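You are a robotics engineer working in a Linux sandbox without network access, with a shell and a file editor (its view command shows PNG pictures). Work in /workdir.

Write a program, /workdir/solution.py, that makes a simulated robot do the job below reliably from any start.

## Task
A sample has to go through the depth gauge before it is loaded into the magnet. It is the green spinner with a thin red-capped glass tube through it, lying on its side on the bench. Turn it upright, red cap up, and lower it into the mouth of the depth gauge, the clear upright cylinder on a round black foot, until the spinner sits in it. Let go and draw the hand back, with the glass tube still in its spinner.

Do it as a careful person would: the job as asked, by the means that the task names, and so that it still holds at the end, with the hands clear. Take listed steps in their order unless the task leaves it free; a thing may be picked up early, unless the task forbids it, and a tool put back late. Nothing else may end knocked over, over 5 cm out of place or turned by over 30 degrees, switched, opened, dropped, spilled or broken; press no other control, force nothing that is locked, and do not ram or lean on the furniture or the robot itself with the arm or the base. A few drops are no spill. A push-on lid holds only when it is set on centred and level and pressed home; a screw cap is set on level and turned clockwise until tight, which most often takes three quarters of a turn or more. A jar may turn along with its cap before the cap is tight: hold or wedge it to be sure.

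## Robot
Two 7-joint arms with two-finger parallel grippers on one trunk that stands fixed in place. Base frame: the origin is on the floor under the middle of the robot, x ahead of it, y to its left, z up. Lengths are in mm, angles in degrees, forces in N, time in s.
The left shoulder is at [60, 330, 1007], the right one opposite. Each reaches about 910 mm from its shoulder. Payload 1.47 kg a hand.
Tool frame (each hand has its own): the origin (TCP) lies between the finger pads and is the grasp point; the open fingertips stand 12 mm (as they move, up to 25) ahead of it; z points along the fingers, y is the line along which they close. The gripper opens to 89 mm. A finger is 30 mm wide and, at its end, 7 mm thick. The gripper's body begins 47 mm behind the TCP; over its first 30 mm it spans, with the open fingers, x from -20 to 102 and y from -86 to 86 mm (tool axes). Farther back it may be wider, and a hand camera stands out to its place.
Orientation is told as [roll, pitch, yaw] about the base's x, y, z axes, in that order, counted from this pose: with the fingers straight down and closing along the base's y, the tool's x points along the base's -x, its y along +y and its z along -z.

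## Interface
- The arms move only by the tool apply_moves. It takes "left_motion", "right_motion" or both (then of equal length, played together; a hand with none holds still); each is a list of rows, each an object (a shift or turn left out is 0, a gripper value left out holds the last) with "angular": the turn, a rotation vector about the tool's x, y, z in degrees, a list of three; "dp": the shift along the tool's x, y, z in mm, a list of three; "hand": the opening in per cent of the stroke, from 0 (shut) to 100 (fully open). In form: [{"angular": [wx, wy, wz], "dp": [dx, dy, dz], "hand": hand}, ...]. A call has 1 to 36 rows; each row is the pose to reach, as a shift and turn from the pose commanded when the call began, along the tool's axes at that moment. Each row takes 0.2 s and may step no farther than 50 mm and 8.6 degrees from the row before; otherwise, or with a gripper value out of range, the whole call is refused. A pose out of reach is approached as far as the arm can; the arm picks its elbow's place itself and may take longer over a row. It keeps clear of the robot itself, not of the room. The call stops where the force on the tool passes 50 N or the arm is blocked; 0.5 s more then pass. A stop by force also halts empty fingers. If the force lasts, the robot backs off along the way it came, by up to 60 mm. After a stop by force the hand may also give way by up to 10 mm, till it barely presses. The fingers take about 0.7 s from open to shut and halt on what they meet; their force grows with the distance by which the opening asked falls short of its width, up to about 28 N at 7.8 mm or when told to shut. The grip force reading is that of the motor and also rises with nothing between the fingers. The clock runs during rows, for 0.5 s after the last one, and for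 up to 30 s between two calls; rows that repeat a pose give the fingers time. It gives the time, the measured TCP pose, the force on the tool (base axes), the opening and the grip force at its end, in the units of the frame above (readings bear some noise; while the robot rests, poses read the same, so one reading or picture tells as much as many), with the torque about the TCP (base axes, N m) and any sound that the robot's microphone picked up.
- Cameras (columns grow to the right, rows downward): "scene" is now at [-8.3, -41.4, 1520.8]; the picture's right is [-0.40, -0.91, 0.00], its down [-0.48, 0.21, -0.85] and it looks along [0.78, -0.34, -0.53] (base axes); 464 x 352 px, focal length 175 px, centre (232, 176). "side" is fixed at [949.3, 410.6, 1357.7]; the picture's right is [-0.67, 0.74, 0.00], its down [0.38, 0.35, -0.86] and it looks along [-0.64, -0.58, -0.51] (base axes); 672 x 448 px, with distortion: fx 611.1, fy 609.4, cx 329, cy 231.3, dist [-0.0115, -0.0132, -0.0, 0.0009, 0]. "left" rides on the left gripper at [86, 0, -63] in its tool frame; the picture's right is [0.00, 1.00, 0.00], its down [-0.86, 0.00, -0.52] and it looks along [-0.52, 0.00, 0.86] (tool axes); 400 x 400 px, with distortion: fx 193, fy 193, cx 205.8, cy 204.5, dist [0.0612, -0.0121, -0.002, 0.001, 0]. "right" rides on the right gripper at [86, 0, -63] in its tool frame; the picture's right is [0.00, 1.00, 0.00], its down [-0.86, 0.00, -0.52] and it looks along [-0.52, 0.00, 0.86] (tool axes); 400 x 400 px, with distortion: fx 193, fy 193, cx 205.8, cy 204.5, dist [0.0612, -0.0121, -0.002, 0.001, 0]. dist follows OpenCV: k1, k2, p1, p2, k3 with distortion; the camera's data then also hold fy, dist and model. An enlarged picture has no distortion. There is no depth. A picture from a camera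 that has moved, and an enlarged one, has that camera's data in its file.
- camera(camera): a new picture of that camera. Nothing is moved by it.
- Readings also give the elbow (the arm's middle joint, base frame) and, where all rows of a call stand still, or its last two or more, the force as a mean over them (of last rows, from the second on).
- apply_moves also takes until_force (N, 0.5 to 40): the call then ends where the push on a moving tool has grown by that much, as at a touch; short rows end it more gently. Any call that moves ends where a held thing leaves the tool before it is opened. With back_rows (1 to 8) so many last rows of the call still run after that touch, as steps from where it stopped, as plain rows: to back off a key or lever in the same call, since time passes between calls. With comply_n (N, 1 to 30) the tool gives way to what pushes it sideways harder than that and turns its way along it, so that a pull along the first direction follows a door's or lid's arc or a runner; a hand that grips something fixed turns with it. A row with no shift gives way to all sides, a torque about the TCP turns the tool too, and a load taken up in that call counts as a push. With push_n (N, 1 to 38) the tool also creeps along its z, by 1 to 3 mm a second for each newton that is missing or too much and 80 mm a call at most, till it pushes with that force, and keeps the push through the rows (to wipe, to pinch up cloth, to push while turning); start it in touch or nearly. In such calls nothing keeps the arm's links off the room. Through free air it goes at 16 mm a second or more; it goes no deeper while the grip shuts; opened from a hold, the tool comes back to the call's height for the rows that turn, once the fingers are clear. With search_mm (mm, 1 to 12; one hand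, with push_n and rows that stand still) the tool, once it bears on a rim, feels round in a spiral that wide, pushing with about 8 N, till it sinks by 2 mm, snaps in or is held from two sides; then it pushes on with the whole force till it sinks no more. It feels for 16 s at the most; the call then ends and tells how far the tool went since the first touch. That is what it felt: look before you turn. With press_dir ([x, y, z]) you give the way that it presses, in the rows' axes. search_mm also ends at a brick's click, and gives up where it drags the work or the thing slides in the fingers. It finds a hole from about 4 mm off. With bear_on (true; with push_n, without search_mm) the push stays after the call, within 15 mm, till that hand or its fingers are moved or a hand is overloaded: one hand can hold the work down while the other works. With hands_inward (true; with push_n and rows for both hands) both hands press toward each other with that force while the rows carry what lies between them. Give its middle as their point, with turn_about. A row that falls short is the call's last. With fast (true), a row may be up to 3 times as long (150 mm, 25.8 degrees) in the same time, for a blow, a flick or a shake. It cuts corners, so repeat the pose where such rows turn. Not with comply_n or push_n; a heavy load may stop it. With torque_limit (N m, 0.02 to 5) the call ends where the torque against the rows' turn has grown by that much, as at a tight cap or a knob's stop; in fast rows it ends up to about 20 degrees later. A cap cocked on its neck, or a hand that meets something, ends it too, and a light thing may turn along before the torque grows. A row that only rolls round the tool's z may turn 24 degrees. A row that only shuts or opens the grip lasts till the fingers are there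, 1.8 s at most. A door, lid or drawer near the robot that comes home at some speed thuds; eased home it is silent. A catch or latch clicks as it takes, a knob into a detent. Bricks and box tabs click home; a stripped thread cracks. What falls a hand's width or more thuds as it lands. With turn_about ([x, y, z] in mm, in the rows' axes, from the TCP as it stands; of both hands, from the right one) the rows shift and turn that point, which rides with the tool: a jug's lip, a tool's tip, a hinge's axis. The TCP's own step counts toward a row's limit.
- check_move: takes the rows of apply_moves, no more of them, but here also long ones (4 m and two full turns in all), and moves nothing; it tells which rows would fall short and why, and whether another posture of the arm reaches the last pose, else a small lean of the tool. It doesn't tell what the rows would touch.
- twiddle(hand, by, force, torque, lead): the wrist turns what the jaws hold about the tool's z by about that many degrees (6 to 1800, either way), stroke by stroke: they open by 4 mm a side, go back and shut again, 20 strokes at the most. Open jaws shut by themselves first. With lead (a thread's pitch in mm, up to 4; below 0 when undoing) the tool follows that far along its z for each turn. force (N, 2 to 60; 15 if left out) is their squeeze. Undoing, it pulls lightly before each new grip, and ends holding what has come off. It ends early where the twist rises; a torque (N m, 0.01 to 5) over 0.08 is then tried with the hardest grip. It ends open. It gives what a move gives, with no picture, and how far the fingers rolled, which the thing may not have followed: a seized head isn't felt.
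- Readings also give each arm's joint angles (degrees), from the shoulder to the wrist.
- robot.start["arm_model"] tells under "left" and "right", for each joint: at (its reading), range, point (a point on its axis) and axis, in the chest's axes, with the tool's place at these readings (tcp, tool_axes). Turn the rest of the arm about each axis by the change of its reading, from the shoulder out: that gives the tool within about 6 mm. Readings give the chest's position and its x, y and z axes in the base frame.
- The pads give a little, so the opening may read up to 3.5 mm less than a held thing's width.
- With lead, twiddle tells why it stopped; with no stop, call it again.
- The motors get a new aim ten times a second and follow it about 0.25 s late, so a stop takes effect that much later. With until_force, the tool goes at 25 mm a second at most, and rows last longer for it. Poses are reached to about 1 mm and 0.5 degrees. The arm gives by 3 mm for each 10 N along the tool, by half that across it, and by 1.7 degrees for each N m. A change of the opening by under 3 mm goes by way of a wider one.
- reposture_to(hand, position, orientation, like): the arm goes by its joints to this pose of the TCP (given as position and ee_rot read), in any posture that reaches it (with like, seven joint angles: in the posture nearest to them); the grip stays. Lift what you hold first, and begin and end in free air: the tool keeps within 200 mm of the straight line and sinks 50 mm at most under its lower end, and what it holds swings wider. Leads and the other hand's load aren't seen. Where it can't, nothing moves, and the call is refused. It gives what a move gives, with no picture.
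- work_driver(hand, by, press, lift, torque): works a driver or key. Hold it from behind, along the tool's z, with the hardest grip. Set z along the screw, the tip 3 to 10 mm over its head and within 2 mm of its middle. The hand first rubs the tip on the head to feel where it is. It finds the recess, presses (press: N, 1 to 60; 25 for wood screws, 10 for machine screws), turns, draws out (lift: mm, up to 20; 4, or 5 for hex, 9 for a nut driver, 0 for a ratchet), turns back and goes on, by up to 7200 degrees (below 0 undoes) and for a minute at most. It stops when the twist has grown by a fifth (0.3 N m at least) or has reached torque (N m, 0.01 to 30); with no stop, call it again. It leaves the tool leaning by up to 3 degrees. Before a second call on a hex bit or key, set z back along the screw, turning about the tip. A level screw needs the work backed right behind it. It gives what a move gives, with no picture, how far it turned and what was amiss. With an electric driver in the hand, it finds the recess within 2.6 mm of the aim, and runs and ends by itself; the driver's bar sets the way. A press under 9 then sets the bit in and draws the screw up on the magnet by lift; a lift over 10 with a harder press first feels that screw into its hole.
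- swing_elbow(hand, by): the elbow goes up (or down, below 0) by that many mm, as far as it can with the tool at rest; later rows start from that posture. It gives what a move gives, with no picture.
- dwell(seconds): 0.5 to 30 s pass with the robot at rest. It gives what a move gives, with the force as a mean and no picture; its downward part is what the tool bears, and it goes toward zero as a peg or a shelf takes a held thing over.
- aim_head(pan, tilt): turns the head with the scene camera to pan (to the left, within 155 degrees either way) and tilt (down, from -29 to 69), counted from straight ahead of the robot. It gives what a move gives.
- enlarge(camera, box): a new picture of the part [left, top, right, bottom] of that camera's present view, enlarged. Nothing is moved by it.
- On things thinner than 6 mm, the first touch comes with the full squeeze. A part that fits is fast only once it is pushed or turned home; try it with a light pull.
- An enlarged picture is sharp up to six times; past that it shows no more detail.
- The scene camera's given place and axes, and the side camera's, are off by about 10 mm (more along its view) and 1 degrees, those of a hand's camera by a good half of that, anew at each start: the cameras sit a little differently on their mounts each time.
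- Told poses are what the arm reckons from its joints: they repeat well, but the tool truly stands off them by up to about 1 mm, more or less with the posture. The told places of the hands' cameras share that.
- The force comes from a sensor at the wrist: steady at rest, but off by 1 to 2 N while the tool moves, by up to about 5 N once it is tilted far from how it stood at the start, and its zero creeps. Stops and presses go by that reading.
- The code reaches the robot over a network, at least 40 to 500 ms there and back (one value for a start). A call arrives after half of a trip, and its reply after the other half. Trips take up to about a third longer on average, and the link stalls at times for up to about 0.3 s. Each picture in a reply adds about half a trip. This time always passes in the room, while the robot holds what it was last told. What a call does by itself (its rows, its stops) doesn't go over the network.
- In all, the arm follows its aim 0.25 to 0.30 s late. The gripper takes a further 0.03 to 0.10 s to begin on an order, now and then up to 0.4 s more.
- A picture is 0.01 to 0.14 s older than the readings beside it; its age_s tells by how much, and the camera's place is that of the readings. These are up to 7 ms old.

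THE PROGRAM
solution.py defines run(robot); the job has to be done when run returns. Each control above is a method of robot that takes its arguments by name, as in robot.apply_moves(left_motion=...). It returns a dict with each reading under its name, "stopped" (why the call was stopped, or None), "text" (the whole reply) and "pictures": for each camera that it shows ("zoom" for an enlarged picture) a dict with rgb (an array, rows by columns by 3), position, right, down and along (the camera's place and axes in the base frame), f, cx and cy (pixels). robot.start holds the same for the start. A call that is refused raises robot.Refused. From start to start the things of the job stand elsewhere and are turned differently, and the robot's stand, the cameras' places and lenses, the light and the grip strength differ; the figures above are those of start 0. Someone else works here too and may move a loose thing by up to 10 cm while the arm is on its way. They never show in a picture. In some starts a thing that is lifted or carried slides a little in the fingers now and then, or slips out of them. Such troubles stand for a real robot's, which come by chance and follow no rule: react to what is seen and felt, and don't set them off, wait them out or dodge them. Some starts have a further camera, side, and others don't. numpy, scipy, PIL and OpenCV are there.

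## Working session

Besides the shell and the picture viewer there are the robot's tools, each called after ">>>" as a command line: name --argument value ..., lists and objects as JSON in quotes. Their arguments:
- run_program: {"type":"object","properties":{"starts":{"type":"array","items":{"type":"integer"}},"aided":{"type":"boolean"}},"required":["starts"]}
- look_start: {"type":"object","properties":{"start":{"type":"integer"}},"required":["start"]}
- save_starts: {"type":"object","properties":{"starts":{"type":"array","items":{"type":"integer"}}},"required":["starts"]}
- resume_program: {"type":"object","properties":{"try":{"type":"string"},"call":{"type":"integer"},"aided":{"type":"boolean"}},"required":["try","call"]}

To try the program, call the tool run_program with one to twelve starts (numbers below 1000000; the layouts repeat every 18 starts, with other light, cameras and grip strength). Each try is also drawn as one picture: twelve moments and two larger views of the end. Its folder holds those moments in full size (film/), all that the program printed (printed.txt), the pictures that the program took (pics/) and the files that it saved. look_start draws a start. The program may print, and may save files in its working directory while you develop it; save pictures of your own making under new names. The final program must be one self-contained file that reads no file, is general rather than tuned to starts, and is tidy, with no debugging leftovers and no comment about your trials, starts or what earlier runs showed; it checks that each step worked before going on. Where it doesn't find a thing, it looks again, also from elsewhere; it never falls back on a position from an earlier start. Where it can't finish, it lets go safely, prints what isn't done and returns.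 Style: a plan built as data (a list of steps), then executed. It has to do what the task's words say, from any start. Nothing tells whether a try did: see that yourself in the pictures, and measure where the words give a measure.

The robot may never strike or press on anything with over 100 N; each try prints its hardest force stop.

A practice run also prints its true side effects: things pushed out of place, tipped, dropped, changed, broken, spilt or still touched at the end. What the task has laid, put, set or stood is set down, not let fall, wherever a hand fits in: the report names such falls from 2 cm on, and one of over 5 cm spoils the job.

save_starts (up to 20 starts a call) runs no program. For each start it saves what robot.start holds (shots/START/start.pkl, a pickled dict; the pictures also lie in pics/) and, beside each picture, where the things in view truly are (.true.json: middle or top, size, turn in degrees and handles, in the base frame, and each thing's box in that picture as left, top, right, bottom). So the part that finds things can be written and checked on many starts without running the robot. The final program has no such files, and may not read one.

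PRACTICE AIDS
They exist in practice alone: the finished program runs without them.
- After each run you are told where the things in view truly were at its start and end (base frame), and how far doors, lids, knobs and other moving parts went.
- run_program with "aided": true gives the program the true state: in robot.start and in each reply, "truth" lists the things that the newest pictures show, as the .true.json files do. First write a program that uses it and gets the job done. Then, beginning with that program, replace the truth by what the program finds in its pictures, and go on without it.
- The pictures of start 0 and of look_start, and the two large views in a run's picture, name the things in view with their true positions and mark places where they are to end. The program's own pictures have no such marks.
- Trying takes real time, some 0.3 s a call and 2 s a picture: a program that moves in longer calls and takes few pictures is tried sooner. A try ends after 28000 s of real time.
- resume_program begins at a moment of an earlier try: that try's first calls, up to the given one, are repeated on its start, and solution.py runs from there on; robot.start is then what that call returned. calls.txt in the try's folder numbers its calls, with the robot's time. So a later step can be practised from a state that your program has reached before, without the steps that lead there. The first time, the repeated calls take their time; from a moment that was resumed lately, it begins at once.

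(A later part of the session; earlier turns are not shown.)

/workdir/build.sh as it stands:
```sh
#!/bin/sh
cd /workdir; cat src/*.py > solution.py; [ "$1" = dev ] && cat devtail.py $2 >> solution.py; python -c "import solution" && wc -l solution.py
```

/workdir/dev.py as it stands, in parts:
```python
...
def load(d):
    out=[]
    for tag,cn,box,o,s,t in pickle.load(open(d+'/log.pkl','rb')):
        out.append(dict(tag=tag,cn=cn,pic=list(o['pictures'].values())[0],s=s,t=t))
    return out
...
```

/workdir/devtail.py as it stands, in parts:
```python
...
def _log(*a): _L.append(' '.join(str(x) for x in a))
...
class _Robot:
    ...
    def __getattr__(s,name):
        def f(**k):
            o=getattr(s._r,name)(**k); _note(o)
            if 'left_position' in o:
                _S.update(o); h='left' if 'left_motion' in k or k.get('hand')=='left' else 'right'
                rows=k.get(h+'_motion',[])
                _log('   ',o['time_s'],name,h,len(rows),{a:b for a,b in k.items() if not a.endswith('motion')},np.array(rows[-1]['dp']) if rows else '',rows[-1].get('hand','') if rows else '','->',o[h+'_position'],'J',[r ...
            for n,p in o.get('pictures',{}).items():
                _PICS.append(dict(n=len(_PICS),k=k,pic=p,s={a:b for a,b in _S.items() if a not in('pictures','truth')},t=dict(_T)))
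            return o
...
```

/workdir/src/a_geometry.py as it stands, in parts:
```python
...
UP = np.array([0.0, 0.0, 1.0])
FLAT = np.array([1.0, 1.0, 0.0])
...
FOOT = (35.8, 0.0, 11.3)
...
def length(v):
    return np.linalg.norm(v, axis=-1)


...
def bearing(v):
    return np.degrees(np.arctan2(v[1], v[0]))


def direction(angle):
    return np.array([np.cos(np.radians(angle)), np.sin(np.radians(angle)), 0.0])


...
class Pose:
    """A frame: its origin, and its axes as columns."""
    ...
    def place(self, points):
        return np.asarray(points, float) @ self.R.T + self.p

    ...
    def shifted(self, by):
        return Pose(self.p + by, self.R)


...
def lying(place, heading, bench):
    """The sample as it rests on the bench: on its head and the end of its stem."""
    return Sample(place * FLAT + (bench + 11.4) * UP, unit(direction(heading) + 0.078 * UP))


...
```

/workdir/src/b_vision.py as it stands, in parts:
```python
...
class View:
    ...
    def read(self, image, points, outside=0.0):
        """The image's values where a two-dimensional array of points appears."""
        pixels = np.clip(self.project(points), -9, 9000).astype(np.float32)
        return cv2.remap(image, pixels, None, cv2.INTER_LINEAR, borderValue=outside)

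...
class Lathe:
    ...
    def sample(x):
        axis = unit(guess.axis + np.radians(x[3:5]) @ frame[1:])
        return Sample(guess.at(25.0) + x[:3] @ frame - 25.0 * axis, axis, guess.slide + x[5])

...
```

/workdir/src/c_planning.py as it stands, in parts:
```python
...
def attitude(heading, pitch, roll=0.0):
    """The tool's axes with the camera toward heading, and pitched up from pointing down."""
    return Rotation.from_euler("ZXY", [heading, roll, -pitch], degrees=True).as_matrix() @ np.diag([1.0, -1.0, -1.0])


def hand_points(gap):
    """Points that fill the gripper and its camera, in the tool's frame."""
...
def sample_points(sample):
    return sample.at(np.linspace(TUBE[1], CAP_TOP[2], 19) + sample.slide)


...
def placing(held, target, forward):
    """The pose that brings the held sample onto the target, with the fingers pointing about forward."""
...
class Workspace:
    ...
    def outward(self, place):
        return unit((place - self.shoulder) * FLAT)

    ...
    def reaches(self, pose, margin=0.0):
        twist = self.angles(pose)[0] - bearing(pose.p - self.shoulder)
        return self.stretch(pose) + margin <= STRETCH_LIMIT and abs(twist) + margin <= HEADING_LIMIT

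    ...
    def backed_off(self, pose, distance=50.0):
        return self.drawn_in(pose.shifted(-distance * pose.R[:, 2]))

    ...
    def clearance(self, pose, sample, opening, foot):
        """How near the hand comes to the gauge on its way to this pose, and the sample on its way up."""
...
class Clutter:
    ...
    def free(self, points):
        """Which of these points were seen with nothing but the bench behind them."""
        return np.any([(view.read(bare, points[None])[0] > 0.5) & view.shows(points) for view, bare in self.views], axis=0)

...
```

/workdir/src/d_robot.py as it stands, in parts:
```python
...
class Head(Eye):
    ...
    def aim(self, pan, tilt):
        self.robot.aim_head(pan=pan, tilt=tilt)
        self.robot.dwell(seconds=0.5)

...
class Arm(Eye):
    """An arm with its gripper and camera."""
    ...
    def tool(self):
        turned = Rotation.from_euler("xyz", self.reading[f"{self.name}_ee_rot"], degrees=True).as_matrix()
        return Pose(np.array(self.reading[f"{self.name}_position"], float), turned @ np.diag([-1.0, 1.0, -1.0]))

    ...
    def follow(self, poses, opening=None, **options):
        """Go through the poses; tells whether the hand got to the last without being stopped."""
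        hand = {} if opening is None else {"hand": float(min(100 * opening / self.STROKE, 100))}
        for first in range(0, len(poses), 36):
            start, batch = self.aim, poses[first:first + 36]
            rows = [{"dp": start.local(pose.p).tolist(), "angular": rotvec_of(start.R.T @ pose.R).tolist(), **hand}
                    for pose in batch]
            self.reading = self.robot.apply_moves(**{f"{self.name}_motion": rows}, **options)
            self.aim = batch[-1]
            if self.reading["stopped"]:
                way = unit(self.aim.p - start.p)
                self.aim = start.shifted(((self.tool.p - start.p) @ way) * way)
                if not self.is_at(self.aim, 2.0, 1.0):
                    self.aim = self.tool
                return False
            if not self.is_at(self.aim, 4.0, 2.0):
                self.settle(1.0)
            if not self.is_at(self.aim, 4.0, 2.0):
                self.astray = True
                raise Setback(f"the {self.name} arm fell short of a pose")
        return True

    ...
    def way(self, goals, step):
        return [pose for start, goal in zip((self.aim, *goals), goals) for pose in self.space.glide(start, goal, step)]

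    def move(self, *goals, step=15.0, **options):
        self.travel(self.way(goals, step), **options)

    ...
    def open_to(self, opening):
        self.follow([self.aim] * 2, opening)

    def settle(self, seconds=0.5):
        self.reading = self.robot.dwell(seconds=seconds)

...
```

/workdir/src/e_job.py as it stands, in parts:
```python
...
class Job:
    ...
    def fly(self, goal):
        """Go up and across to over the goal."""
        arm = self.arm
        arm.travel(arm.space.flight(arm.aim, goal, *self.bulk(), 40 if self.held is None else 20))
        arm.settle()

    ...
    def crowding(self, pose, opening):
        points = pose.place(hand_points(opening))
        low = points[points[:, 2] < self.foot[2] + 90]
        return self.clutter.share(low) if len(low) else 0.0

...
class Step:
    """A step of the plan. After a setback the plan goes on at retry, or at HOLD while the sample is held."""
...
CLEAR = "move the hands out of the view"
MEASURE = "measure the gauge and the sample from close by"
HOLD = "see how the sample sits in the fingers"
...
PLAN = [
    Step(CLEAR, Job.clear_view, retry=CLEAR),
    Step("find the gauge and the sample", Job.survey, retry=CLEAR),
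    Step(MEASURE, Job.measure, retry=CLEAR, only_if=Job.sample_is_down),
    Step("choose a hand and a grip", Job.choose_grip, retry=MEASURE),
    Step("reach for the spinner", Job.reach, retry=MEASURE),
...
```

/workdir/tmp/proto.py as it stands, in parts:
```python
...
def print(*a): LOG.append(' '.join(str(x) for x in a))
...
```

```bash
cd /workdir && cat > tmp/shuffle.py <<'E'

_rng=None; _st=dict(n=0,shuffle=True); CYCLES=4
def _shuffle(self):
    global _rng
    arm=self.arm
    if _rng is None:
        _rng=np.random.default_rng(int(abs(self.foot[0]*1e4))%100000); _st['origin']=self.sample.middle; _st['clutter']=self.clutter
    self.clutter=_st['clutter']
    for _ in range(3000):
        t=lying(_st['origin']+100*np.sqrt(_rng.random())*direction(_rng.uniform(0,360)),_rng.uniform(0,360),self.foot[2])
        line=sample_points(t)*FLAT+self.foot[2]*UP
        if length(line-self.foot).min()<FOOT[0]+14 or not self.clutter.free(line).all(): continue
        b=np.cross(UP,t.axis); b*=np.sign(b@arm.space.outward(t.middle))
        for tilt in (0,10,20,30):
            P=placing(self.held,t,-UP+np.tan(np.radians(tilt))*b)
            P=P.shifted(max(self.foot[2]+2-P.place(hand_points(34))[:,2].min(),1)*UP)
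            if arm.space.reaches(P,5) and arm.space.clearance(P,t,34,self.foot)>5 and self.crowding(P,34)<.002: break
        else: continue
        break
    _log('SHUFFLE',t.middle,round(bearing(t.axis)),tilt)
    self.fly(P); arm.follow(arm.way([P],10),until_force=4); arm.open_to(34); arm.move(arm.space.backed_off(arm.aim),step=10)
    self.held=None; self.sample=t; self.seen=True; self.fly(arm.rest); arm.open_to(89)
    self.sample=None; self.seen=False; _st['shuffle']=False
def _again(self):
    _log('SEATED',_T.get('loaded spinner'),_T.get('goal'),_S['time_s'])
    _st['n']+=1; _st['shuffle']=True
i=[s.name for s in PLAN].index(HOLD)
PLAN.insert(i+1,Step('shuffle',_shuffle,CLEAR,lambda j:_st['shuffle'],CLEAR))
PLAN.insert(-1,Step('count',_again,CLEAR))
PLAN.insert(-1,Step('again',lambda j:None,CLEAR,lambda j:_st['n']<CYCLES,MEASURE))
MOST_DETOURS=40
import builtins
builtins.print=lambda *a,**k:None
E
cat > sh.py <<'E'
import sys,glob,re
for d in sorted(glob.glob('runs/%s_*'%sys.argv[1]),key=lambda d:int(d.split('start')[1])):
    L=open(d+'/mylog.txt').read().split('\n'); print('==',d); out=[]
    for i,l in enumerate(L):
        l=re.sub(r' +',' ',re.sub(r'(\d)\.\d*',r'\1',l))
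        if l.startswith(('SHUFFLE','SEATED','TEST','Traceback')): out.append(l+('\n' if l.startswith('SEATED') else ''))
        elif l.startswith('PRINT'): out.append('!'+l[6:26]+'..'+l.split(':',1)[1][:60])
        elif l.startswith('STEP grip the'):
            m=re.search(r'(\w+) Grip\(along=(\S+), lean=(\S+), camera=(\S+), tilt=(\S+)\)',' '.join(L[i:i+4])); out.append('<%s %s %s %s %s>'%(m[1][0],*[round(float(v)) for v in m.groups()[1:]]))
    print(' '.join(out))
E
./build.sh dev tmp/shuffle.py
```

```text
1426 solution.py
```

>>> run_program --starts '[2,3,5,7,9,10]' --aided true

```text
start 2: the program ran to its end; ended at 727 s after 410 calls; force stops 0; side effects: none; picture: runs/011_start2/film.png
truly, at the start (base frame, mm): loaded spinner middle [693.0, 15.0, 811.0], turned -11.0 degrees; depth gauge top [880.0, -5.0, 881.0], turned -90.0 degrees
truly, at the end (base frame, mm): loaded spinner middle [881.0, -6.0, 918.0], turned -23.0 degrees; depth gauge top [881.0, -6.0, 881.0], turned -90.0 degrees

start 3: the program ran to its end; ended at 612 s after 435 calls; force stops 0; side effects: sample is still touched; picture: runs/011_start3/film.png
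truly, at the start (base frame, mm): loaded spinner middle [643.0, 65.0, 811.0], turned -11.0 degrees; depth gauge top [736.0, 90.0, 881.0], turned -90.0 degrees
truly, at the end (base frame, mm): loaded spinner middle [662.0, 70.0, 1082.0], turned -128.0 degrees; depth gauge top [736.0, 90.0, 881.0], turned -90.0 degrees; tube cap middle [681.0, 46.0, 1147.0], turned -128.0 degrees; mounted red-capped tube middle [658.0, 75.0, 1068.0], turned -128.0 degrees; depth gauge middle [736.0, 90.0, 865.0], turned -90.0 degrees; vial cap middle [835.0, -36.0, 861.0], turned -90.0 degrees; bare spinner middle [726.0, 255.0, 843.0], turned -30.0 degrees; vial cap middle [835.0, -82.0, 861.0], turned -90.0 degrees; sample vial middle [835.0, -36.0, 834.0], turned -90.0 degrees; vial cap middle [885.0, -36.0, 861.0], turned -90.0 degrees; bare spinner middle [726.0, 300.0, 843.0], turned -49.0 degrees; vial cap middle [835.0, -128.0, 861.0], turned -90.0 degrees; sample vial middle [835.0, -82.0, 834.0], turned -90.0 degrees; vial cap middle [885.0, -82.0, 861.0], turned -90.0 degrees; sample vial middle [885.0, -36.0, 834.0], turned -90.0 degrees; spinner block middle [726.0, 300.0, 828.0], turned -90.0 degrees

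start 5: the program ran to its end; ended at 626 s after 430 calls; force stops 0; side effects: none; picture: runs/011_start5/film.png
truly, at the start (base frame, mm): loaded spinner middle [693.0, 65.0, 811.0], turned -11.0 degrees; depth gauge top [880.0, 48.0, 881.0], turned -90.0 degrees
truly, at the end (base frame, mm): loaded spinner middle [880.0, 48.0, 918.0], turned 149.0 degrees; depth gauge top [880.0, 48.0, 881.0], turned -90.0 degrees

start 7: the program ran to its end; ended at 729 s after 417 calls; force stops 0; side effects: none; picture: runs/011_start7/film.png
truly, at the start (base frame, mm): loaded spinner middle [693.0, 15.0, 811.0], turned -11.0 degrees; depth gauge top [748.0, 40.0, 881.0], turned -90.0 degrees
truly, at the end (base frame, mm): loaded spinner middle [748.0, 41.0, 918.0], turned -9.0 degrees; depth gauge top [748.0, 41.0, 881.0], turned -90.0 degrees; tube cap middle [723.0, 530.0, 982.0], turned -90.0 degrees; tube cap middle [723.0, 562.0, 982.0], turned -90.0 degrees

start 9: the program ran to its end; ended at 467 s after 342 calls; force stops 0; side effects: none; picture: runs/011_start9/film.png
truly, at the start (base frame, mm): loaded spinner middle [593.0, -35.0, 811.0], turned -11.0 degrees; depth gauge top [667.0, -10.0, 881.0], turned -90.0 degrees; bare spinner middle [657.0, 155.0, 843.0], turned -30.0 degrees; bare spinner middle [657.0, 200.0, 843.0], turned -49.0 degrees; tube cap middle [642.0, 416.0, 982.0], turned -90.0 degrees; tube cap middle [600.0, -106.0, 817.0], turned -11.0 degrees
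truly, at the end (base frame, mm): loaded spinner middle [668.0, -10.0, 918.0], turned 41.0 degrees; depth gauge top [667.0, -11.0, 881.0], turned -90.0 degrees; tube cap middle [642.0, 416.0, 982.0], turned -90.0 degrees; tube cap middle [642.0, 448.0, 982.0], turned -90.0 degrees; tube cap middle [642.0, 480.0, 982.0], turned -90.0 degrees; tube cap middle [642.0, 512.0, 982.0], turned -90.0 degrees; empty blue-capped tube middle [642.0, 416.0, 895.0], turned -90.0 degrees; tube cap middle [642.0, 544.0, 982.0], turned -90.0 degrees; empty white-capped tube middle [642.0, 448.0, 895.0], turned -90.0 degrees; filled yellow-capped tube middle [642.0, 480.0, 895.0], turned -90.0 degrees; tube cap middle [642.0, 576.0, 982.0], turned -90.0 degrees; filled green-capped tube middle [642.0, 512.0, 895.0], turned -90.0 degrees; bare spinner middle [657.0, 290.0, 843.0], turned -90.0 degrees; bare spinner middle [657.0, 245.0, 843.0], turned -71.0 degrees; filled blue-capped tube middle [642.0, 544.0, 895.0], turned -90.0 degrees; bare spinner middle [657.0, 200.0, 843.0], turned -49.0 degrees

start 10: the program ran to its end; ended at 461 s after 331 calls; force stops 0; side effects: none; picture: runs/011_start10/film.png
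truly, at the start (base frame, mm): loaded spinner middle [587.0, 64.0, 811.0], turned -1.0 degrees; depth gauge top [632.0, 90.0, 881.0], turned -90.0 degrees; bare spinner middle [587.0, 255.0, 843.0], turned -30.0 degrees; bare spinner middle [587.0, 300.0, 843.0], turned -49.0 degrees; bare spinner middle [587.0, 345.0, 843.0], turned -71.0 degrees; tube cap middle [572.0, 516.0, 982.0], turned -90.0 degrees; spinner block middle [587.0, 300.0, 828.0], turned -90.0 degrees; tube cap middle [591.0, -7.0, 817.0], turned -1.0 degrees; bare spinner middle [587.0, 390.0, 843.0], turned -90.0 degrees
truly, at the end (base frame, mm): loaded spinner middle [632.0, 90.0, 918.0], turned 52.0 degrees; depth gauge top [632.0, 90.0, 881.0], turned -90.0 degrees; tube cap middle [572.0, 516.0, 982.0], turned -90.0 degrees; tube cap middle [572.0, 548.0, 982.0], turned -90.0 degrees; tube cap middle [572.0, 580.0, 982.0], turned -90.0 degrees; bare spinner middle [587.0, 345.0, 843.0], turned -71.0 degrees; bare spinner middle [587.0, 300.0, 843.0], turned -49.0 degrees; bare spinner middle [587.0, 390.0, 843.0], turned -90.0 degrees; empty blue-capped tube middle [572.0, 516.0, 895.0], turned -90.0 degrees; bare spinner middle [587.0, 255.0, 843.0], turned -30.0 degrees; tube cap middle [632.0, 90.0, 989.0], turned 52.0 degrees; spinner block middle [587.0, 300.0, 828.0], turned -90.0 degrees; empty white-capped tube middle [572.0, 548.0, 895.0], turned -90.0 degrees; filled yellow-capped tube middle [572.0, 580.0, 895.0], turned -90.0 degrees; filled green-capped tube middle [572.0, 612.0, 895.0], turned -90.0 degrees; mounted red-capped tube middle [632.0, 90.0, 902.0], turned 52.0 degrees
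```

```bash
cd /workdir; python sh.py 011
```

```text
== runs/011_start2
<r 30 17 1 0> SHUFFLE [646 -15 811] 59 30 <l 30 17 1 0> SEATED [880 -6 918] [880 -5 881] 175
 <l 34 17 1 0> SHUFFLE [694 -18 812] -154 0 <l 30 17 1 0> SEATED [881 -6 918] [880 -6 881] 345
 <l 34 17 1 0> SHUFFLE [598 -13 811] -70 10 !Could not measure th.. the right arm fell short of a pose. <r 30 17 1 0> SEATED [881 -6 918] [880 -6 881] 512
 <r 34 17 1 0> SHUFFLE [672 22 811] -17 30 <l 25 0 1 0> <r 30 17 1 0> SEATED [881 -6 918] [881 -6 881] 707
 !Could not draw the h.. the right arm fell short of a pose. !Done: the spinner si.. the spinner sits upright in the depth gauge with its tube, 
== runs/011_start3
<r 30 17 1 0> SHUFFLE [673 -27 812] 95 10 <l 30 17 1 0> !Could not turn the s.. the left hand was stopped (stopped in row 7 (left hand): th <l 30 17 1 0> SEATED [736 90 918] [736 90 881] 187
 <l 30 17 1 0> SHUFFLE [587 136 810] 77 0 <l 30 17 1 0> SEATED [735 89 918] [736 90 881] 304
 <l 30 17 1 0> SHUFFLE [643 55 811] 125 0 <l 30 17 1 0> SEATED [736 89 918] [736 90 881] 420
 <l 30 17 1 0> SHUFFLE [616 21 811] -125 0 !Could not shuffle: t.. the left arm fell short of a pose. !Could not shuffle: i.. it found no way there; nothing moved. !Could not shuffle: i.. it found no way there; nothing moved. !Could not shuffle: i.. it found no way there; nothing moved. !Could not shuffle: i.. it found no way there; nothing moved. !Could not shuffle: i.. it found no way there; nothing moved. !Could not shuffle: i.. it found no way there; nothing moved. !Could not shuffle: i.. it found no way there; nothing moved. !Could not shuffle: i.. it found no way there; nothing moved. !Could not shuffle: i.. it found no way there; nothing moved. !Could not shuffle: i.. it found no way there; nothing moved. !Could not shuffle: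 i.. it found no way there; nothing moved. !Could not shuffle: i.. it found no way there; nothing moved. !Could not shuffle: i.. it found no way there; nothing moved. !Could not shuffle: i.. it found no way there; nothing moved. !Could not shuffle: i.. it found no way there; nothing moved. !Could not shuffle: i.. it found no way there; nothing moved. !Could not shuffle: i.. it found no way there; nothing moved. !Could not shuffle: i.. it found no way there; nothing moved. !Could not shuffle: i.. it found no way there; nothing moved. !Could not shuffle: i.. it found no way there; nothing moved. !Could not shuffle: i.. it found no way there; nothing moved. !Could not shuffle: i.. it found no way there; nothing moved. !Could not shuffle: i.. it found no way there; nothing moved. !Could not shuffle: i.. it found no way there; nothing moved. !Could not shuffle: i.. it found no way there; nothing moved. !Could not shuffle: i.. it found no way there; nothing moved. !Could not shuffle: i.. it found no way there; nothing moved. !Could not shuffle: i.. it found no way there; nothing moved. !Could not shuffle: i.. it found no way there; nothing moved. !Could not shuffle: i.. it found no way there; nothing moved. !Could not shuffle: i.. it found no way there; nothing moved. !Could not shuffle: i.. it found no way there; nothing moved. !Could not shuffle: i.. it found no way there; nothing moved. !Could not clear the .. it found no way there; nothing moved. !Not done: turn the s.. turn the sample upright over the gauge; lead the tube into 
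== runs/011_start5
<r 30 17 1 0> SHUFFLE [648 68 811] 144 0 <l 30 12 1 0> SEATED [880 48 918] [880 48 881] 138
 <l 34 17 1 0> SHUFFLE [741 119 811] 106 0 <l 30 17 1 0> SEATED [880 48 918] [880 48 881] 249
 <l 34 17 1 0> SHUFFLE [621 47 811] -43 30 <l 30 12 1 0> !Could not lead the t.. the sample has slid too far in the fingers. <r 30 17 1 0> !Could not lead the t.. the sample has slid too far in the fingers. <r 30 17 1 0> SEATED [881 48 918] [880 48 881] 501
 <r 34 17 1 0> SHUFFLE [674 103 811] 136 10 <l 30 17 1 0> SEATED [880 48 918] [880 48 881] 619
 !Done: the spinner si.. the spinner sits upright in the depth gauge with its tube, 
== runs/011_start7
<r 30 17 1 0> SHUFFLE [644 -51 811] -57 0 <r 30 17 1 0> SEATED [748 40 918] [748 40 881] 182
 <r 34 17 1 0> SHUFFLE [663 46 811] 123 10 <l 30 17 1 0> !Could not turn the s.. the left hand was stopped (stopped in row 9 (left hand): th <l 30 17 1 0> SEATED [749 39 918] [748 40 881] 386
 <l 34 17 1 0> SHUFFLE [674 -50 811] -102 20 <r 30 17 1 0> !Could not see how th.. the sample has slipped out of the fingers. <r 30 17 1 0> SEATED [749 41 918] [748 40 881] 573
 <r 34 17 1 0> SHUFFLE [653 52 810] 94 20 <l 30 12 1 0> SEATED [748 41 918] [748 41 881] 721
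 !Done: the spinner si.. the spinner sits upright in the depth gauge with its tube, 
== runs/011_start9
<r 30 17 1 0> SHUFFLE [ 636 -116 811] 137 0 <r 30 17 1 0> SEATED [667 -10 918] [667 -10 881] 134
 <r 30 17 1 0> SHUFFLE [560 -43 811] -122 0 <r 30 17 1 0> SEATED [667 -10 918] [667 -10 881] 247
 <r 30 17 1 0> SHUFFLE [ 581 -124 811] -71 0 <r 30 17 1 0> SEATED [668 -10 918] [667 -10 881] 355
 <r 30 17 1 0> SHUFFLE [ 544 -110 811] -97 0 <r 30 17 1 0> SEATED [668 -10 918] [667 -11 881] 461
 !Done: the spinner si.. the spinner sits upright in the depth gauge with its tube, 
== runs/011_start10
<r 30 12 1 0> SHUFFLE [514 13 810] -69 0 <r 30 12 1 0> SEATED [632 90 918] [632 90 881] 126
 <r 34 12 1 0> SHUFFLE [535 -6 811] -85 0 <r 30 12 1 0> SEATED [632 91 918] [632 90 881] 234
 <r 34 12 1 0> SHUFFLE [557 76 811] 108 10 <l 30 12 1 0> SEATED [633 89 918] [632 90 881] 343
 <l 30 17 1 0> SHUFFLE [532 37 811] -37 0 <r 30 12 1 0> SEATED [632 90 918] [632 90 881] 455
 !Done: the spinner si.. the spinner sits upright in the depth gauge with its tube, 
```

```bash
cd /workdir && for s in 2 3; do grep -n -B9 -A7 "fell short" runs/011_start$s/mylog.txt | grep -v "cpu\|G#\|S#\|mouth\|no way" | sed 's/  */ /g; s/apply_moves//; s/\(\.[0-9]\)[0-9]*/\1/g; s/ F \[[^]]*\]//' | cut -c1-250; echo; done; python -c "
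import pickle; s=pickle.load(open('shots/0/start.pkl','rb')); print(s['arm_model']['left']['range'],s['arm_model']['right']['range'])"
```

```text
380- C#99
381- 413.2  right 11 {} [-22.6 12.0 -51.5] -> [637.9, -15.8, 1000.4] J [175, -62, -92, 73, -92, 104, 102] gap 88.9 [] [606. -10. 812.]
382- 415.1 dwell right 0 {'seconds': 1.0} -> [637.7, -15.5, 1000.4] J [175, -62, -92, 73, -92, 104, 102] gap 88.9 [] [606. -10. 812.]
384:PRINT Could not measure the gauge and the sample from close by: the right arm fell short of a pose.
385- 417.4 dwell right 0 {'seconds': 1.5} -> [637.7, -15.5, 1000.4] J [175, -62, -92, 73, -92, 104, 102] gap 88.9 [] [606. -10. 812.]
386- 418.6  right 6 {} [ 29.8 0.4 -52.0] -> [637.8, -16.8, 1004.6] J [175, -61, -92, 73, -92, 104, 101] gap 88.9 [] [606. -10. 812.]
387- 420.4 dwell right 0 {'seconds': 1.0} -> [637.8, -16.8, 1004.6] J [175, -61, -92, 73, -92, 104, 101] gap 88.9 [] [606. -10. 812.]
388- 424.3 reposture_to right 0 {'hand': 'right', 'position': [636.9, -15.8, 1060.4], 'orientation': [-0.2, 30.1, 142.4], 'like': [70.0, -30.2, -27.2, 105.5, -13.6, 101.6, -136.8]} -> [637.4, -16.0, 1060.0] J [79, 52, -78, 68, 27, 75, 53] gap 88.9 []
389-STEP move the hands out of the view
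390- 428.9  right 18 {} [ 34.5 405.4 -88.3] -> [378.4, -329.4, 1151.6] J [141, 33, -155, 112, 14, 97, -106] gap 88.9 [] [606. -10. 812.]
391- 430.3 dwell right 0 {'seconds': 0.5} -> [378.9, -329.1, 1152.0] J [141, 32, -155, 112, 14, 97, -105] gap 88.9 [] [606. -10. 812.]
--
657-STEP count
658-SEATED [881. -6. 918.] [881. -6. 881.] 707.2
660-STEP draw the hand back
661- 713.0  right 17 {} [ 28.3 117.7 -522.1] -> [382.6, -333.1, 1155.9] J [-97, 51, 138, 108, -34, 111, -50] gap 88.5 [] [881. -6. 918.]
662- 714.8 dwell right 0 {'seconds': 1.0} -> [382.7, -332.7, 1156.0] J [-97, 51, 138, 108, -34, 111, -51] gap 88.5 [] [881. -6. 918.]
664:PRINT Could not draw the hand back: the right arm fell short of a pose.
665- 717.2 dwell right 0 {'seconds': 1.5} -> [382.7, -332.7, 1156.0] J [-97, 51, 138, 108, -34, 111, -51] gap 88.5 [] [881. -6. 918.]
666- 719.3  right 6 {} [ 0.1 -0.5 -60. ] -> [382.2, -332.0, 1215.7] J [-94, 45, 138, 94, -32, 118, -53] gap 88.5 [] [881. -6. 918.]
667- 723.6 reposture_to right 0 {'hand': 'right', 'position': [382.7, -332.7, 1216.0], 'orientation': [-0.5, 0.0, -89.6], 'like': [70.0, -30.2, -27.2, 105.5, -13.6, 101.6, -136.8]} -> [382.7, -333.0, 1215.6] J [18, -23, -13, 97, -5, 106, -85] gap 88.
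668-STEP draw the hand back
669- 725.1  right 3 {} [ 2.8 -2.3 63.6] -> [379.7, -329.9, 1152.1] J [18, -29, -12, 112, -6, 96, -84] gap 88.5 [] [881. -6. 918.]
670- 726.5 dwell right 0 {'seconds': 0.5} -> [379.9, -330.0, 1152.2] J [18, -29, -12, 112, -6, 96, -84] gap 88.5 [] [881. -6. 918.]

502-STEP see how the sample sits in the fingers
503- 437.8 dwell right 0 {'seconds': 0.5} -> [379.5, -330.1, 1151.9] J [-13, -28, 9, 113, 4, 95, -95] gap 88.9 [] [736. 89. 948.]
506-STEP shuffle
507-SHUFFLE [616.2 21.0 811.1] -125 0
508- 441.5  left 24 {} [-37.7 138.9 -78.4] -> [683.1, 63.4, 1081.6] J [-157, -56, 128, 31, -100, -74, 126] gap 24.6 [] [ 681. 66. 1041.]
509- 443.2 dwell right 0 {'seconds': 1.0} -> [379.6, -330.1, 1152.0] J [-13, -28, 9, 113, 4, 95, -95] gap 88.9 [] [ 681. 66. 1041.]
511:PRINT Could not shuffle: the left arm fell short of a pose.
512- 445.4 dwell right 0 {'seconds': 1.5} -> [379.6, -330.1, 1152.0] J [-13, -28, 9, 113, 4, 95, -95] gap 88.9 [] [ 681. 66. 1041.]
513- 446.3  left 6 {} [ 44.3 0.3 -40.3] -> [681.7, 63.6, 1086.7] J [-158, -57, 125, 27, -98, -75, 128] gap 24.6 [] [ 680. 66. 1046.]
514- 447.9 dwell right 0 {'seconds': 1.0} -> [379.6, -329.9, 1152.0] J [-13, -28, 9, 113, 4, 95, -95] gap 88.9 [] [ 680. 66. 1046.]
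516- 450.3 dwell right 0 {'seconds': 1.5} -> [379.6, -329.9, 1152.0] J [-13, -28, 9, 113, 4, 95, -95] gap 88.9 [] [ 680. 66. 1046.]
517- 451.2  left 6 {} [ 44.4 0.3 -40.3 ] -> [681.5, 64.3, 1087.5] J [-158, -57, 125, 27, -98, -75, 128] gap 24.6 [] [ 680. 66. 1046.]
518- 452.9 dwell right 0 {'seconds': 1.0} -> [379.6, -329.9, 1152.0] J [-13, -28, 9, 113, 4, 95, -95] gap 88.9 [] [ 680. 66. 1046.]

[[-175.0, 175.0], [-116.0, 118.0], [-175.0, 175.0], [-3.0, 181.0], [-175.0, 175.0], [-95.0, 178.0], [-175.0, 175.0]] [[-175.0, 175.0], [-116.0, 118.0], [-175.0, 175.0], [-3.0, 181.0], [-175.0, 175.0], [-95.0, 178.0], [-175.0, 175.0]]
```

```bash
cd /workdir && cat > jl.py <<'E'
import sys,re,pickle,numpy as np
from scipy.spatial.transform import Rotation as Ro
s=pickle.load(open('shots/0/start.pkl','rb'))
def fk(h,J):
    m=s['arm_model'][h]; P=np.array(m['point']+[m['tcp']],float); A=np.array(m['axis'],float)
    for i in range(7):
        R=Ro.from_rotvec(A[i]*(J[i]-m['at'][i]),degrees=True)
        P[i+1:]=R.apply(P[i+1:]-P[i])+P[i]
        if i<6: A[i+1:]=R.apply(A[i+1:])
    return P
def swivel(h,J):
    P=fk(h,J); S,E,W=P[0],P[3],P[5]; u=(W-S)/np.linalg.norm(W-S); up=np.array([0,0,1.]); up=up-(up@u)*u; up/=np.linalg.norm(up); o=np.cross(up,u)*(1 if h=='left' else -1)
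    return round(np.degrees(np.arctan2((E-S)@o,(E-S)@up)))
def moves(d):
    st=''
    for l in open(d+'/mylog.txt'):
        if l.startswith('STEP'): st=l[5:14]
        m=re.search(r'([\d.]+) (apply_moves|reposture_to|swing_elbow) (\w+) (\d+) .*-> (\[.*?\]) J (\[.*?\])',l)
        if m: yield st,float(m[1]),m[3],int(m[4]),eval(m[5]),eval(m[6])
if __name__=='__main__':
    for st,t,h,n,p,J in moves('runs/'+sys.argv[1]):
        if h==sys.argv[2] and (n>=11 or n==0) and not st.startswith(('lower','lead')): print(st.strip(),round(t),n,[round(v) for v in p],J,swivel(h,J))
E
python jl.py 011_start3 left | tail -32; echo; python jl.py 011_start2 right | head -14; python -c "
import pickle; s=pickle.load(open('shots/0/start.pkl','rb')); m=s['arm_model']['right']; print(m)"
```

```text
move the 6 12 [381, 330, 1152] [41, -33, -27, 112, -14, 98, -74] 28
measure t 80 14 [596, 13, 1005] [39, 10, -5, 110, -34, 35, 59] -1
measure t 86 11 [612, 21, 1012] [44, 47, -14, 44, -14, 98, 108] -11
turn the 111 29 [664, 6, 962] [29, 40, -7, 63, 16, 71, 116] -5
measure t 122 19 [613, 31, 1099] [35, 8, -1, 98, -26, 47, 47] 0
measure t 129 11 [612, 20, 1009] [42, 47, -8, 44, -17, 99, 110] -6
turn the 159 29 [721, 94, 1088] [4, 18, 15, 92, -164, 3, 158] 5
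shuffle 211 23 [595, 172, 973] [-27, 22, 46, 96, -4, 68, 96] 17
shuffle 218 15 [595, 173, 829] [-24, 33, 41, 106, -12, 48, 98] 21
shuffle 228 27 [380, 330, 1153] [-31, -30, 20, 112, 10, 97, -102] -19
measure t 242 14 [553, 96, 1006] [-59, -40, 80, 126, 42, 34, 0] -44
measure t 248 11 [644, 63, 1012] [-122, -64, 100, 41, 40, 102, 85] -72
turn the 278 23 [723, 95, 1086] [-156, -19, 174, 115, -4, -27, 5] -2
shuffle 328 28 [622, 86, 974] [-106, -44, 104, 90, 54, 75, 118] -47
shuffle 336 15 [621, 87, 831] [-108, -53, 114, 99, 66, 61, 109] -47
shuffle 346 33 [380, 330, 1153] [-89, 57, 138, 108, -38, 116, -44] 78
measure t 360 14 [582, 59, 1006] [-76, -13, 104, 119, -11, 28, 40] -14
measure t 366 11 [631, 44, 1014] [-123, -57, 120, 42, 22, 99, 92] -51
turn the 396 28 [723, 95, 1089] [-130, -24, 139, 113, -26, -30, 34] -16
shuffle 442 24 [683, 63, 1082] [-157, -56, 128, 31, -100, -74, 126] -46

move the 3 12 [380, -330, 1151] [41, -33, -26, 112, -14, 98, -74] 27
measure t 16 14 [700, 2, 989] [54, 32, -29, 86, -5, 34, 36] -16
measure t 24 11 [617, -28, 1013] [54, 50, -41, 45, 6, 97, 100] -33
shuffle 60 31 [649, 14, 980] [48, 53, -17, 43, -18, 88, -15] -14
shuffle 68 15 [659, 19, 837] [48, 59, -16, 54, -19, 72, -7] -14
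shuffle 77 18 [380, -330, 1152] [46, -34, -29, 112, -16, 98, -72] 30
measure t 238 14 [702, -13, 988] [56, 32, -34, 89, -1, 33, 32] -18
measure t 244 11 [626, -37, 1013] [54, 52, -45, 44, 9, 97, 98] -37
choose a 253 22 [380, -330, 1152] [84, -53, -41, 110, -35, 111, -49] 70
measure t 406 14 [662, -9, 985] [171, -32, -128, 94, -63, 49, 69] 26
measure t 413 11 [638, -16, 1000] [175, -62, -92, 73, -92, 104, 102] 71
measure t 424 0 [637, -16, 1060] [79, 52, -78, 68, 27, 75, 53] -58
move the 429 18 [378, -329, 1152] [141, 33, -155, 112, 14, 97, -106] -26
measure t 443 14 [660, -11, 986] [85, 42, -67, 97, 33, 35, 13] -40
{'at': [58.03, -22.33, -19.57, 112.76, -7.29, 88.34, -139.97], 'range': [[-175.0, 175.0], [-116.0, 118.0], [-175.0, 175.0], [-3.0, 181.0], [-175.0, 175.0], [-95.0, 178.0], [-175.0, 175.0]], 'point': [[60.0, -330.0, 0.0], [60.0, -330.0, 0.0], [1.1, -424.4, 271.0], [40.2, -394.9, 289.8], [310.3, -180.9, 357.2], [310.3, -180.9, 357.2], [368.6, -131.9, 260.3]], 'axis': [[0.0, 0.0, 1.0], [-0.8484, 0.5294, 0.0], [-0.2011, -0.3223, 0.925], [-0.6353, 0.7617, 0.1273], [0.7653, 0.643, -0.0277], [-0.6433, 0.7656, 0.0004], [0.0006, 0.0011, -1.0]], 'slides': [False, False, False, False, False, False, False], 'tcp': [368.7, -131.7, 110.5], 'tool_axes': [[-1.0, 0.0, -0.0006], [0.0, 1.0, 0.0011], [0.0006, 0.0011, -1.0]]}
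```

```bash
cd /workdir && cat > js.py <<'E'
from jl import *
import glob
for r in sys.argv[1:]:
  for d in sorted(glob.glob('runs/%s_*'%r),key=lambda d:int(d.split('start')[1])%18):
    M=list(moves(d)); J=np.array([m[5] for m in M if not m[0].startswith('move the')])
    f=lambda k:[(m[5],swivel(m[2],m[5])) for m in M if m[0].startswith(k)]
    print(d[-2:],int(d.split('start')[1])%18,'max',np.abs(J).max(0)[[0,2,4,6]],'look',*f('measure')[0],'up',*f('turn')[-1],'seat',*f('lower')[-1])
E
python js.py 008 010 | tr -d ','
```

```text
20 2 max [ 94 138  49 146] look [30 45 -4 44 -5 104 146] -3 up [13 54 8 55 -49 -2 42] 7 seat [25 65 -19 55 -40 -16 54] -17
21 3 max [ 71  77 175 157] look [31 44 10 44 -13 106 157] 8 up [14 35 18 72 -130 -1 120] 11 seat [2 47 38 81 -160 17 135] 27
22 4 max [ 69  74 176 148] look [33 45 -5 44 -5 104 148] -4 up [22 46 -6 65 -57 -10 60] -4 seat [42 64 -44 69 -32 -28 65] -39
23 5 max [ 73  79 176 153] look [30 43 6 43 -11 108 153] 5 up [14 63 21 41 -51 6 33] 19 seat [20 74 -3 36 -61 -8 62] -3
24 6 max [ 69  75 175 156] look [29 44 12 43 -14 108 156] 9 up [18 49 8 59 -74 -3 66] 6 seat [27 60 -10 52 -89 -10 94] -9
25 7 max [ 88 139 163 152] look [31 44 3 44 -9 106 152] 2 up [12 32 15 75 -138 -1 130] 8 seat [1 42 32 84 -161 15 142] 21
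26 8 max [ 71  77 175 150] look [29 43 4 44 -10 106 150] 3 up [5 27 20 82 -147 2 138] 10 seat [-7 39 37 92 -162 17 141] 23
27 9 max [ 69  84 175 165] look [34 43 0 44 -7 106 152] 0 up [9 12 18 98 -169 3 165] 4 seat [-23 30 54 112 -166 26 144] 24
28 10 max [ 85 139 167 164] look [32 43 19 44 -17 109 164] 14 up [-3 20 40 96 -150 6 137] 14 seat [-7 32 47 106 -167 25 145] 23
29 11 max [105 140  44 156] look [27 45 8 44 -13 105 151] 6 up [16 45 4 72 18 -12 -20] 3 seat [12 58 12 74 11 -25 -19] 10
30 12 max [ 72  78 175 147] look [31 44 -6 45 -4 104 145] -5 up [10 30 14 77 -148 -1 140] 7 seat [-5 41 36 90 -164 19 143] 23
31 13 max [ 89 138 165 150] look [28 43 4 44 -10 106 150] 3 up [3 24 22 86 -149 2 140] 10 seat [-9 35 38 97 -165 21 146] 21
36 0 max [ 89 138 168 163] look [33 5 2 117 -37 33 62] 0 up [9 15 19 97 -168 4 163] 5 seat [-20 32 51 110 -166 26 144] 25
37 1 max [108 140  29 108] look [52 30 -19 84 -17 40 48] -10 up [25 49 5 59 -13 7 9] 4 seat [28 58 0 64 -12 -6 11] 0
38 2 max [ 96 138  35 102] look [48 31 -22 85 -11 37 40] -12 up [19 52 0 60 -21 -6 20] 0 seat [25 64 -11 61 -14 -19 22] -10
41 5 max [ 99 139  34 118] look [47 35 -17 76 -14 41 43] -10 up [20 60 6 46 -22 1 16] 5 seat [24 70 -4 48 -18 -10 20] -4
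24 6 max [ 95 138  37 112] look [42 33 -5 76 -26 46 53] -3 up [23 47 4 66 -37 -4 33] 3 seat [34 58 -16 68 -28 -18 38] -14
46 10 max [ 86 139 164 148] look [27 13 22 109 -47 44 79] 5 up [4 18 33 95 -157 5 148] 11 seat [-4 31 44 104 -164 21 145] 21
47 11 max [115 142  37 143] look [48 33 -22 80 -10 39 39] -12 up [18 45 5 69 37 -10 -38] 4 seat [7 59 25 72 20 -26 -37] 21
49 13 max [ 89 139 171 166] look [43 13 -12 108 -29 32 53] -3 up [9 22 17 89 -171 9 166] 7 seat [-15 38 46 100 -170 28 146] 27
32 14 max [ 73  79 175 145] look [34 21 2 96 -34 39 59] 1 up [11 28 18 81 -149 1 140] 9 seat [6 38 26 85 -153 9 138] 16
33 15 max [ 68  73 175 108] look [52 25 -20 93 -20 36 50] -9 up [35 40 -21 80 -41 -18 50] -14 seat [44 55 -34 84 -22 -31 44] -27
34 16 max [ 71  76 175 109] look [50 20 -16 100 -26 35 54] -6 up [37 39 -25 82 -44 -20 55] -16 seat [47 55 -38 87 -20 -35 46] -30
35 17 max [ 70  75 175 109] look [44 23 -9 92 -27 39 54] -4 up [23 49 0 63 -38 -7 36] 0 seat [36 62 -23 66 -22 -23 39] -20
```

```bash
cd /workdir && cat > tmp/short.py <<'E'

def _run(robot):
    a=Arm(robot,'right'); a.move(a.rest,step=40)
    a.move(Pose(np.array([600.,-330,1152]),attitude(0,20)),step=40); a.settle(); print(a.tool.p-a.aim.p,a.reading['right_joint angles'])
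    def go(d,n):
        rows=[{'dp':(a.aim.R.T@np.array(d)*(i+1)/n).tolist()} for i in range(n)]
        print(robot.check_move(right_motion=rows)['text'][:400])
        a.reading=robot.apply_moves(right_motion=rows); print([l for l in a.reading['text'].split('\n') if not l.startswith(('left','right','chest','head'))]); a.settle(); print(a.tool.p,a.reading['right_ee_rot'],a.reading['right_joint angles'])
    go([300,0,0],10); go([-100,0,0],5); go([-200,0,0],8)
    o=robot.swing_elbow(hand='right',by=-100); print(o['right_joint angles'],o['right_position'],o['time_s'])
    o=robot.swing_elbow(hand='right',by=300); print(o['right_joint angles'],o['right_position'],o['time_s'],o['text'][-200:])
E
./build.sh dev tmp/short.py
```

```text
1404 solution.py
```

>>> run_program --starts '[2]' --aided true

```text
start 2: the program ran to its end; ended at 26 s after 14 calls; force stops 0; side effects: none; picture: runs/012_start2/film.png
truly, at the start (base frame, mm): loaded spinner middle [693.0, 15.0, 811.0], turned -11.0 degrees; depth gauge top [880.0, -5.0, 881.0], turned -90.0 degrees
truly, at the end (base frame, mm): loaded spinner middle [693.0, 15.0, 811.0], turned -11.0 degrees; depth gauge top [880.0, -5.0, 881.0], turned -90.0 degrees
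truly, parts that move: rubber mixer cup slides from 0 (shut) to 4 (open) mm: -0 at the start, -0 to -0 on the way, -0 at the end; mixer switch turns from -12 (shut) to 12 (open) degrees: -12 at the start, -12 to -12 on the way, -12 at the end
[-0.2  0.7 -0.1] [29.0, -3.3, -27.9, 96.5, -1.8, 66.5, 1.2]
right hand would fall short: row 6, 7, 8, 9, 10 (row 6: the arm is stretched; short by 18.0 mm and 0.0 degrees; no clear posture reaches the last pose from here)
['time_s: 11.4']
[ 761.3 -329.9 1152.4] [-0.1, 20.0, -179.9] [4.8, 48.6, -23.2, 21.3, 20.1, 91.5, -3.9]
every row is in reach
['time_s: 16.0']
[ 661.8 -330.2 1152. ] [-0.1, 19.9, -179.9] [17.8, 10.5, -20.7, 81.0, 4.8, 69.3, -2.9]
every row is in reach
['time_s: 20.6']
[ 461.9 -330.4 1150.8] [-0.1, 19.9, -179.9] [18.1, -30.4, -13.0, 120.6, -8.9, 69.3, 7.3]
[86.7, -59.6, -43.0, 115.9, -52.8, 95.8, 42.6] [462.7, -330.2, 1150.8] 24.1
[24.3, -31.1, -17.2, 120.4, -12.0, 70.0, 9.9] [462.2, -330.0, 1151.4] 26.2 right hand out of reach, approached as far as the arm can: row 1
chest position: [-0.1, 0.1, 1007.0]
chest axes: [[1.0, 0.0, 0.0], [0.0, 1.0, -0.0001], [0.0, 0.0001, 1.0]]
head pan, tilt: [11.7, 45.3]
```

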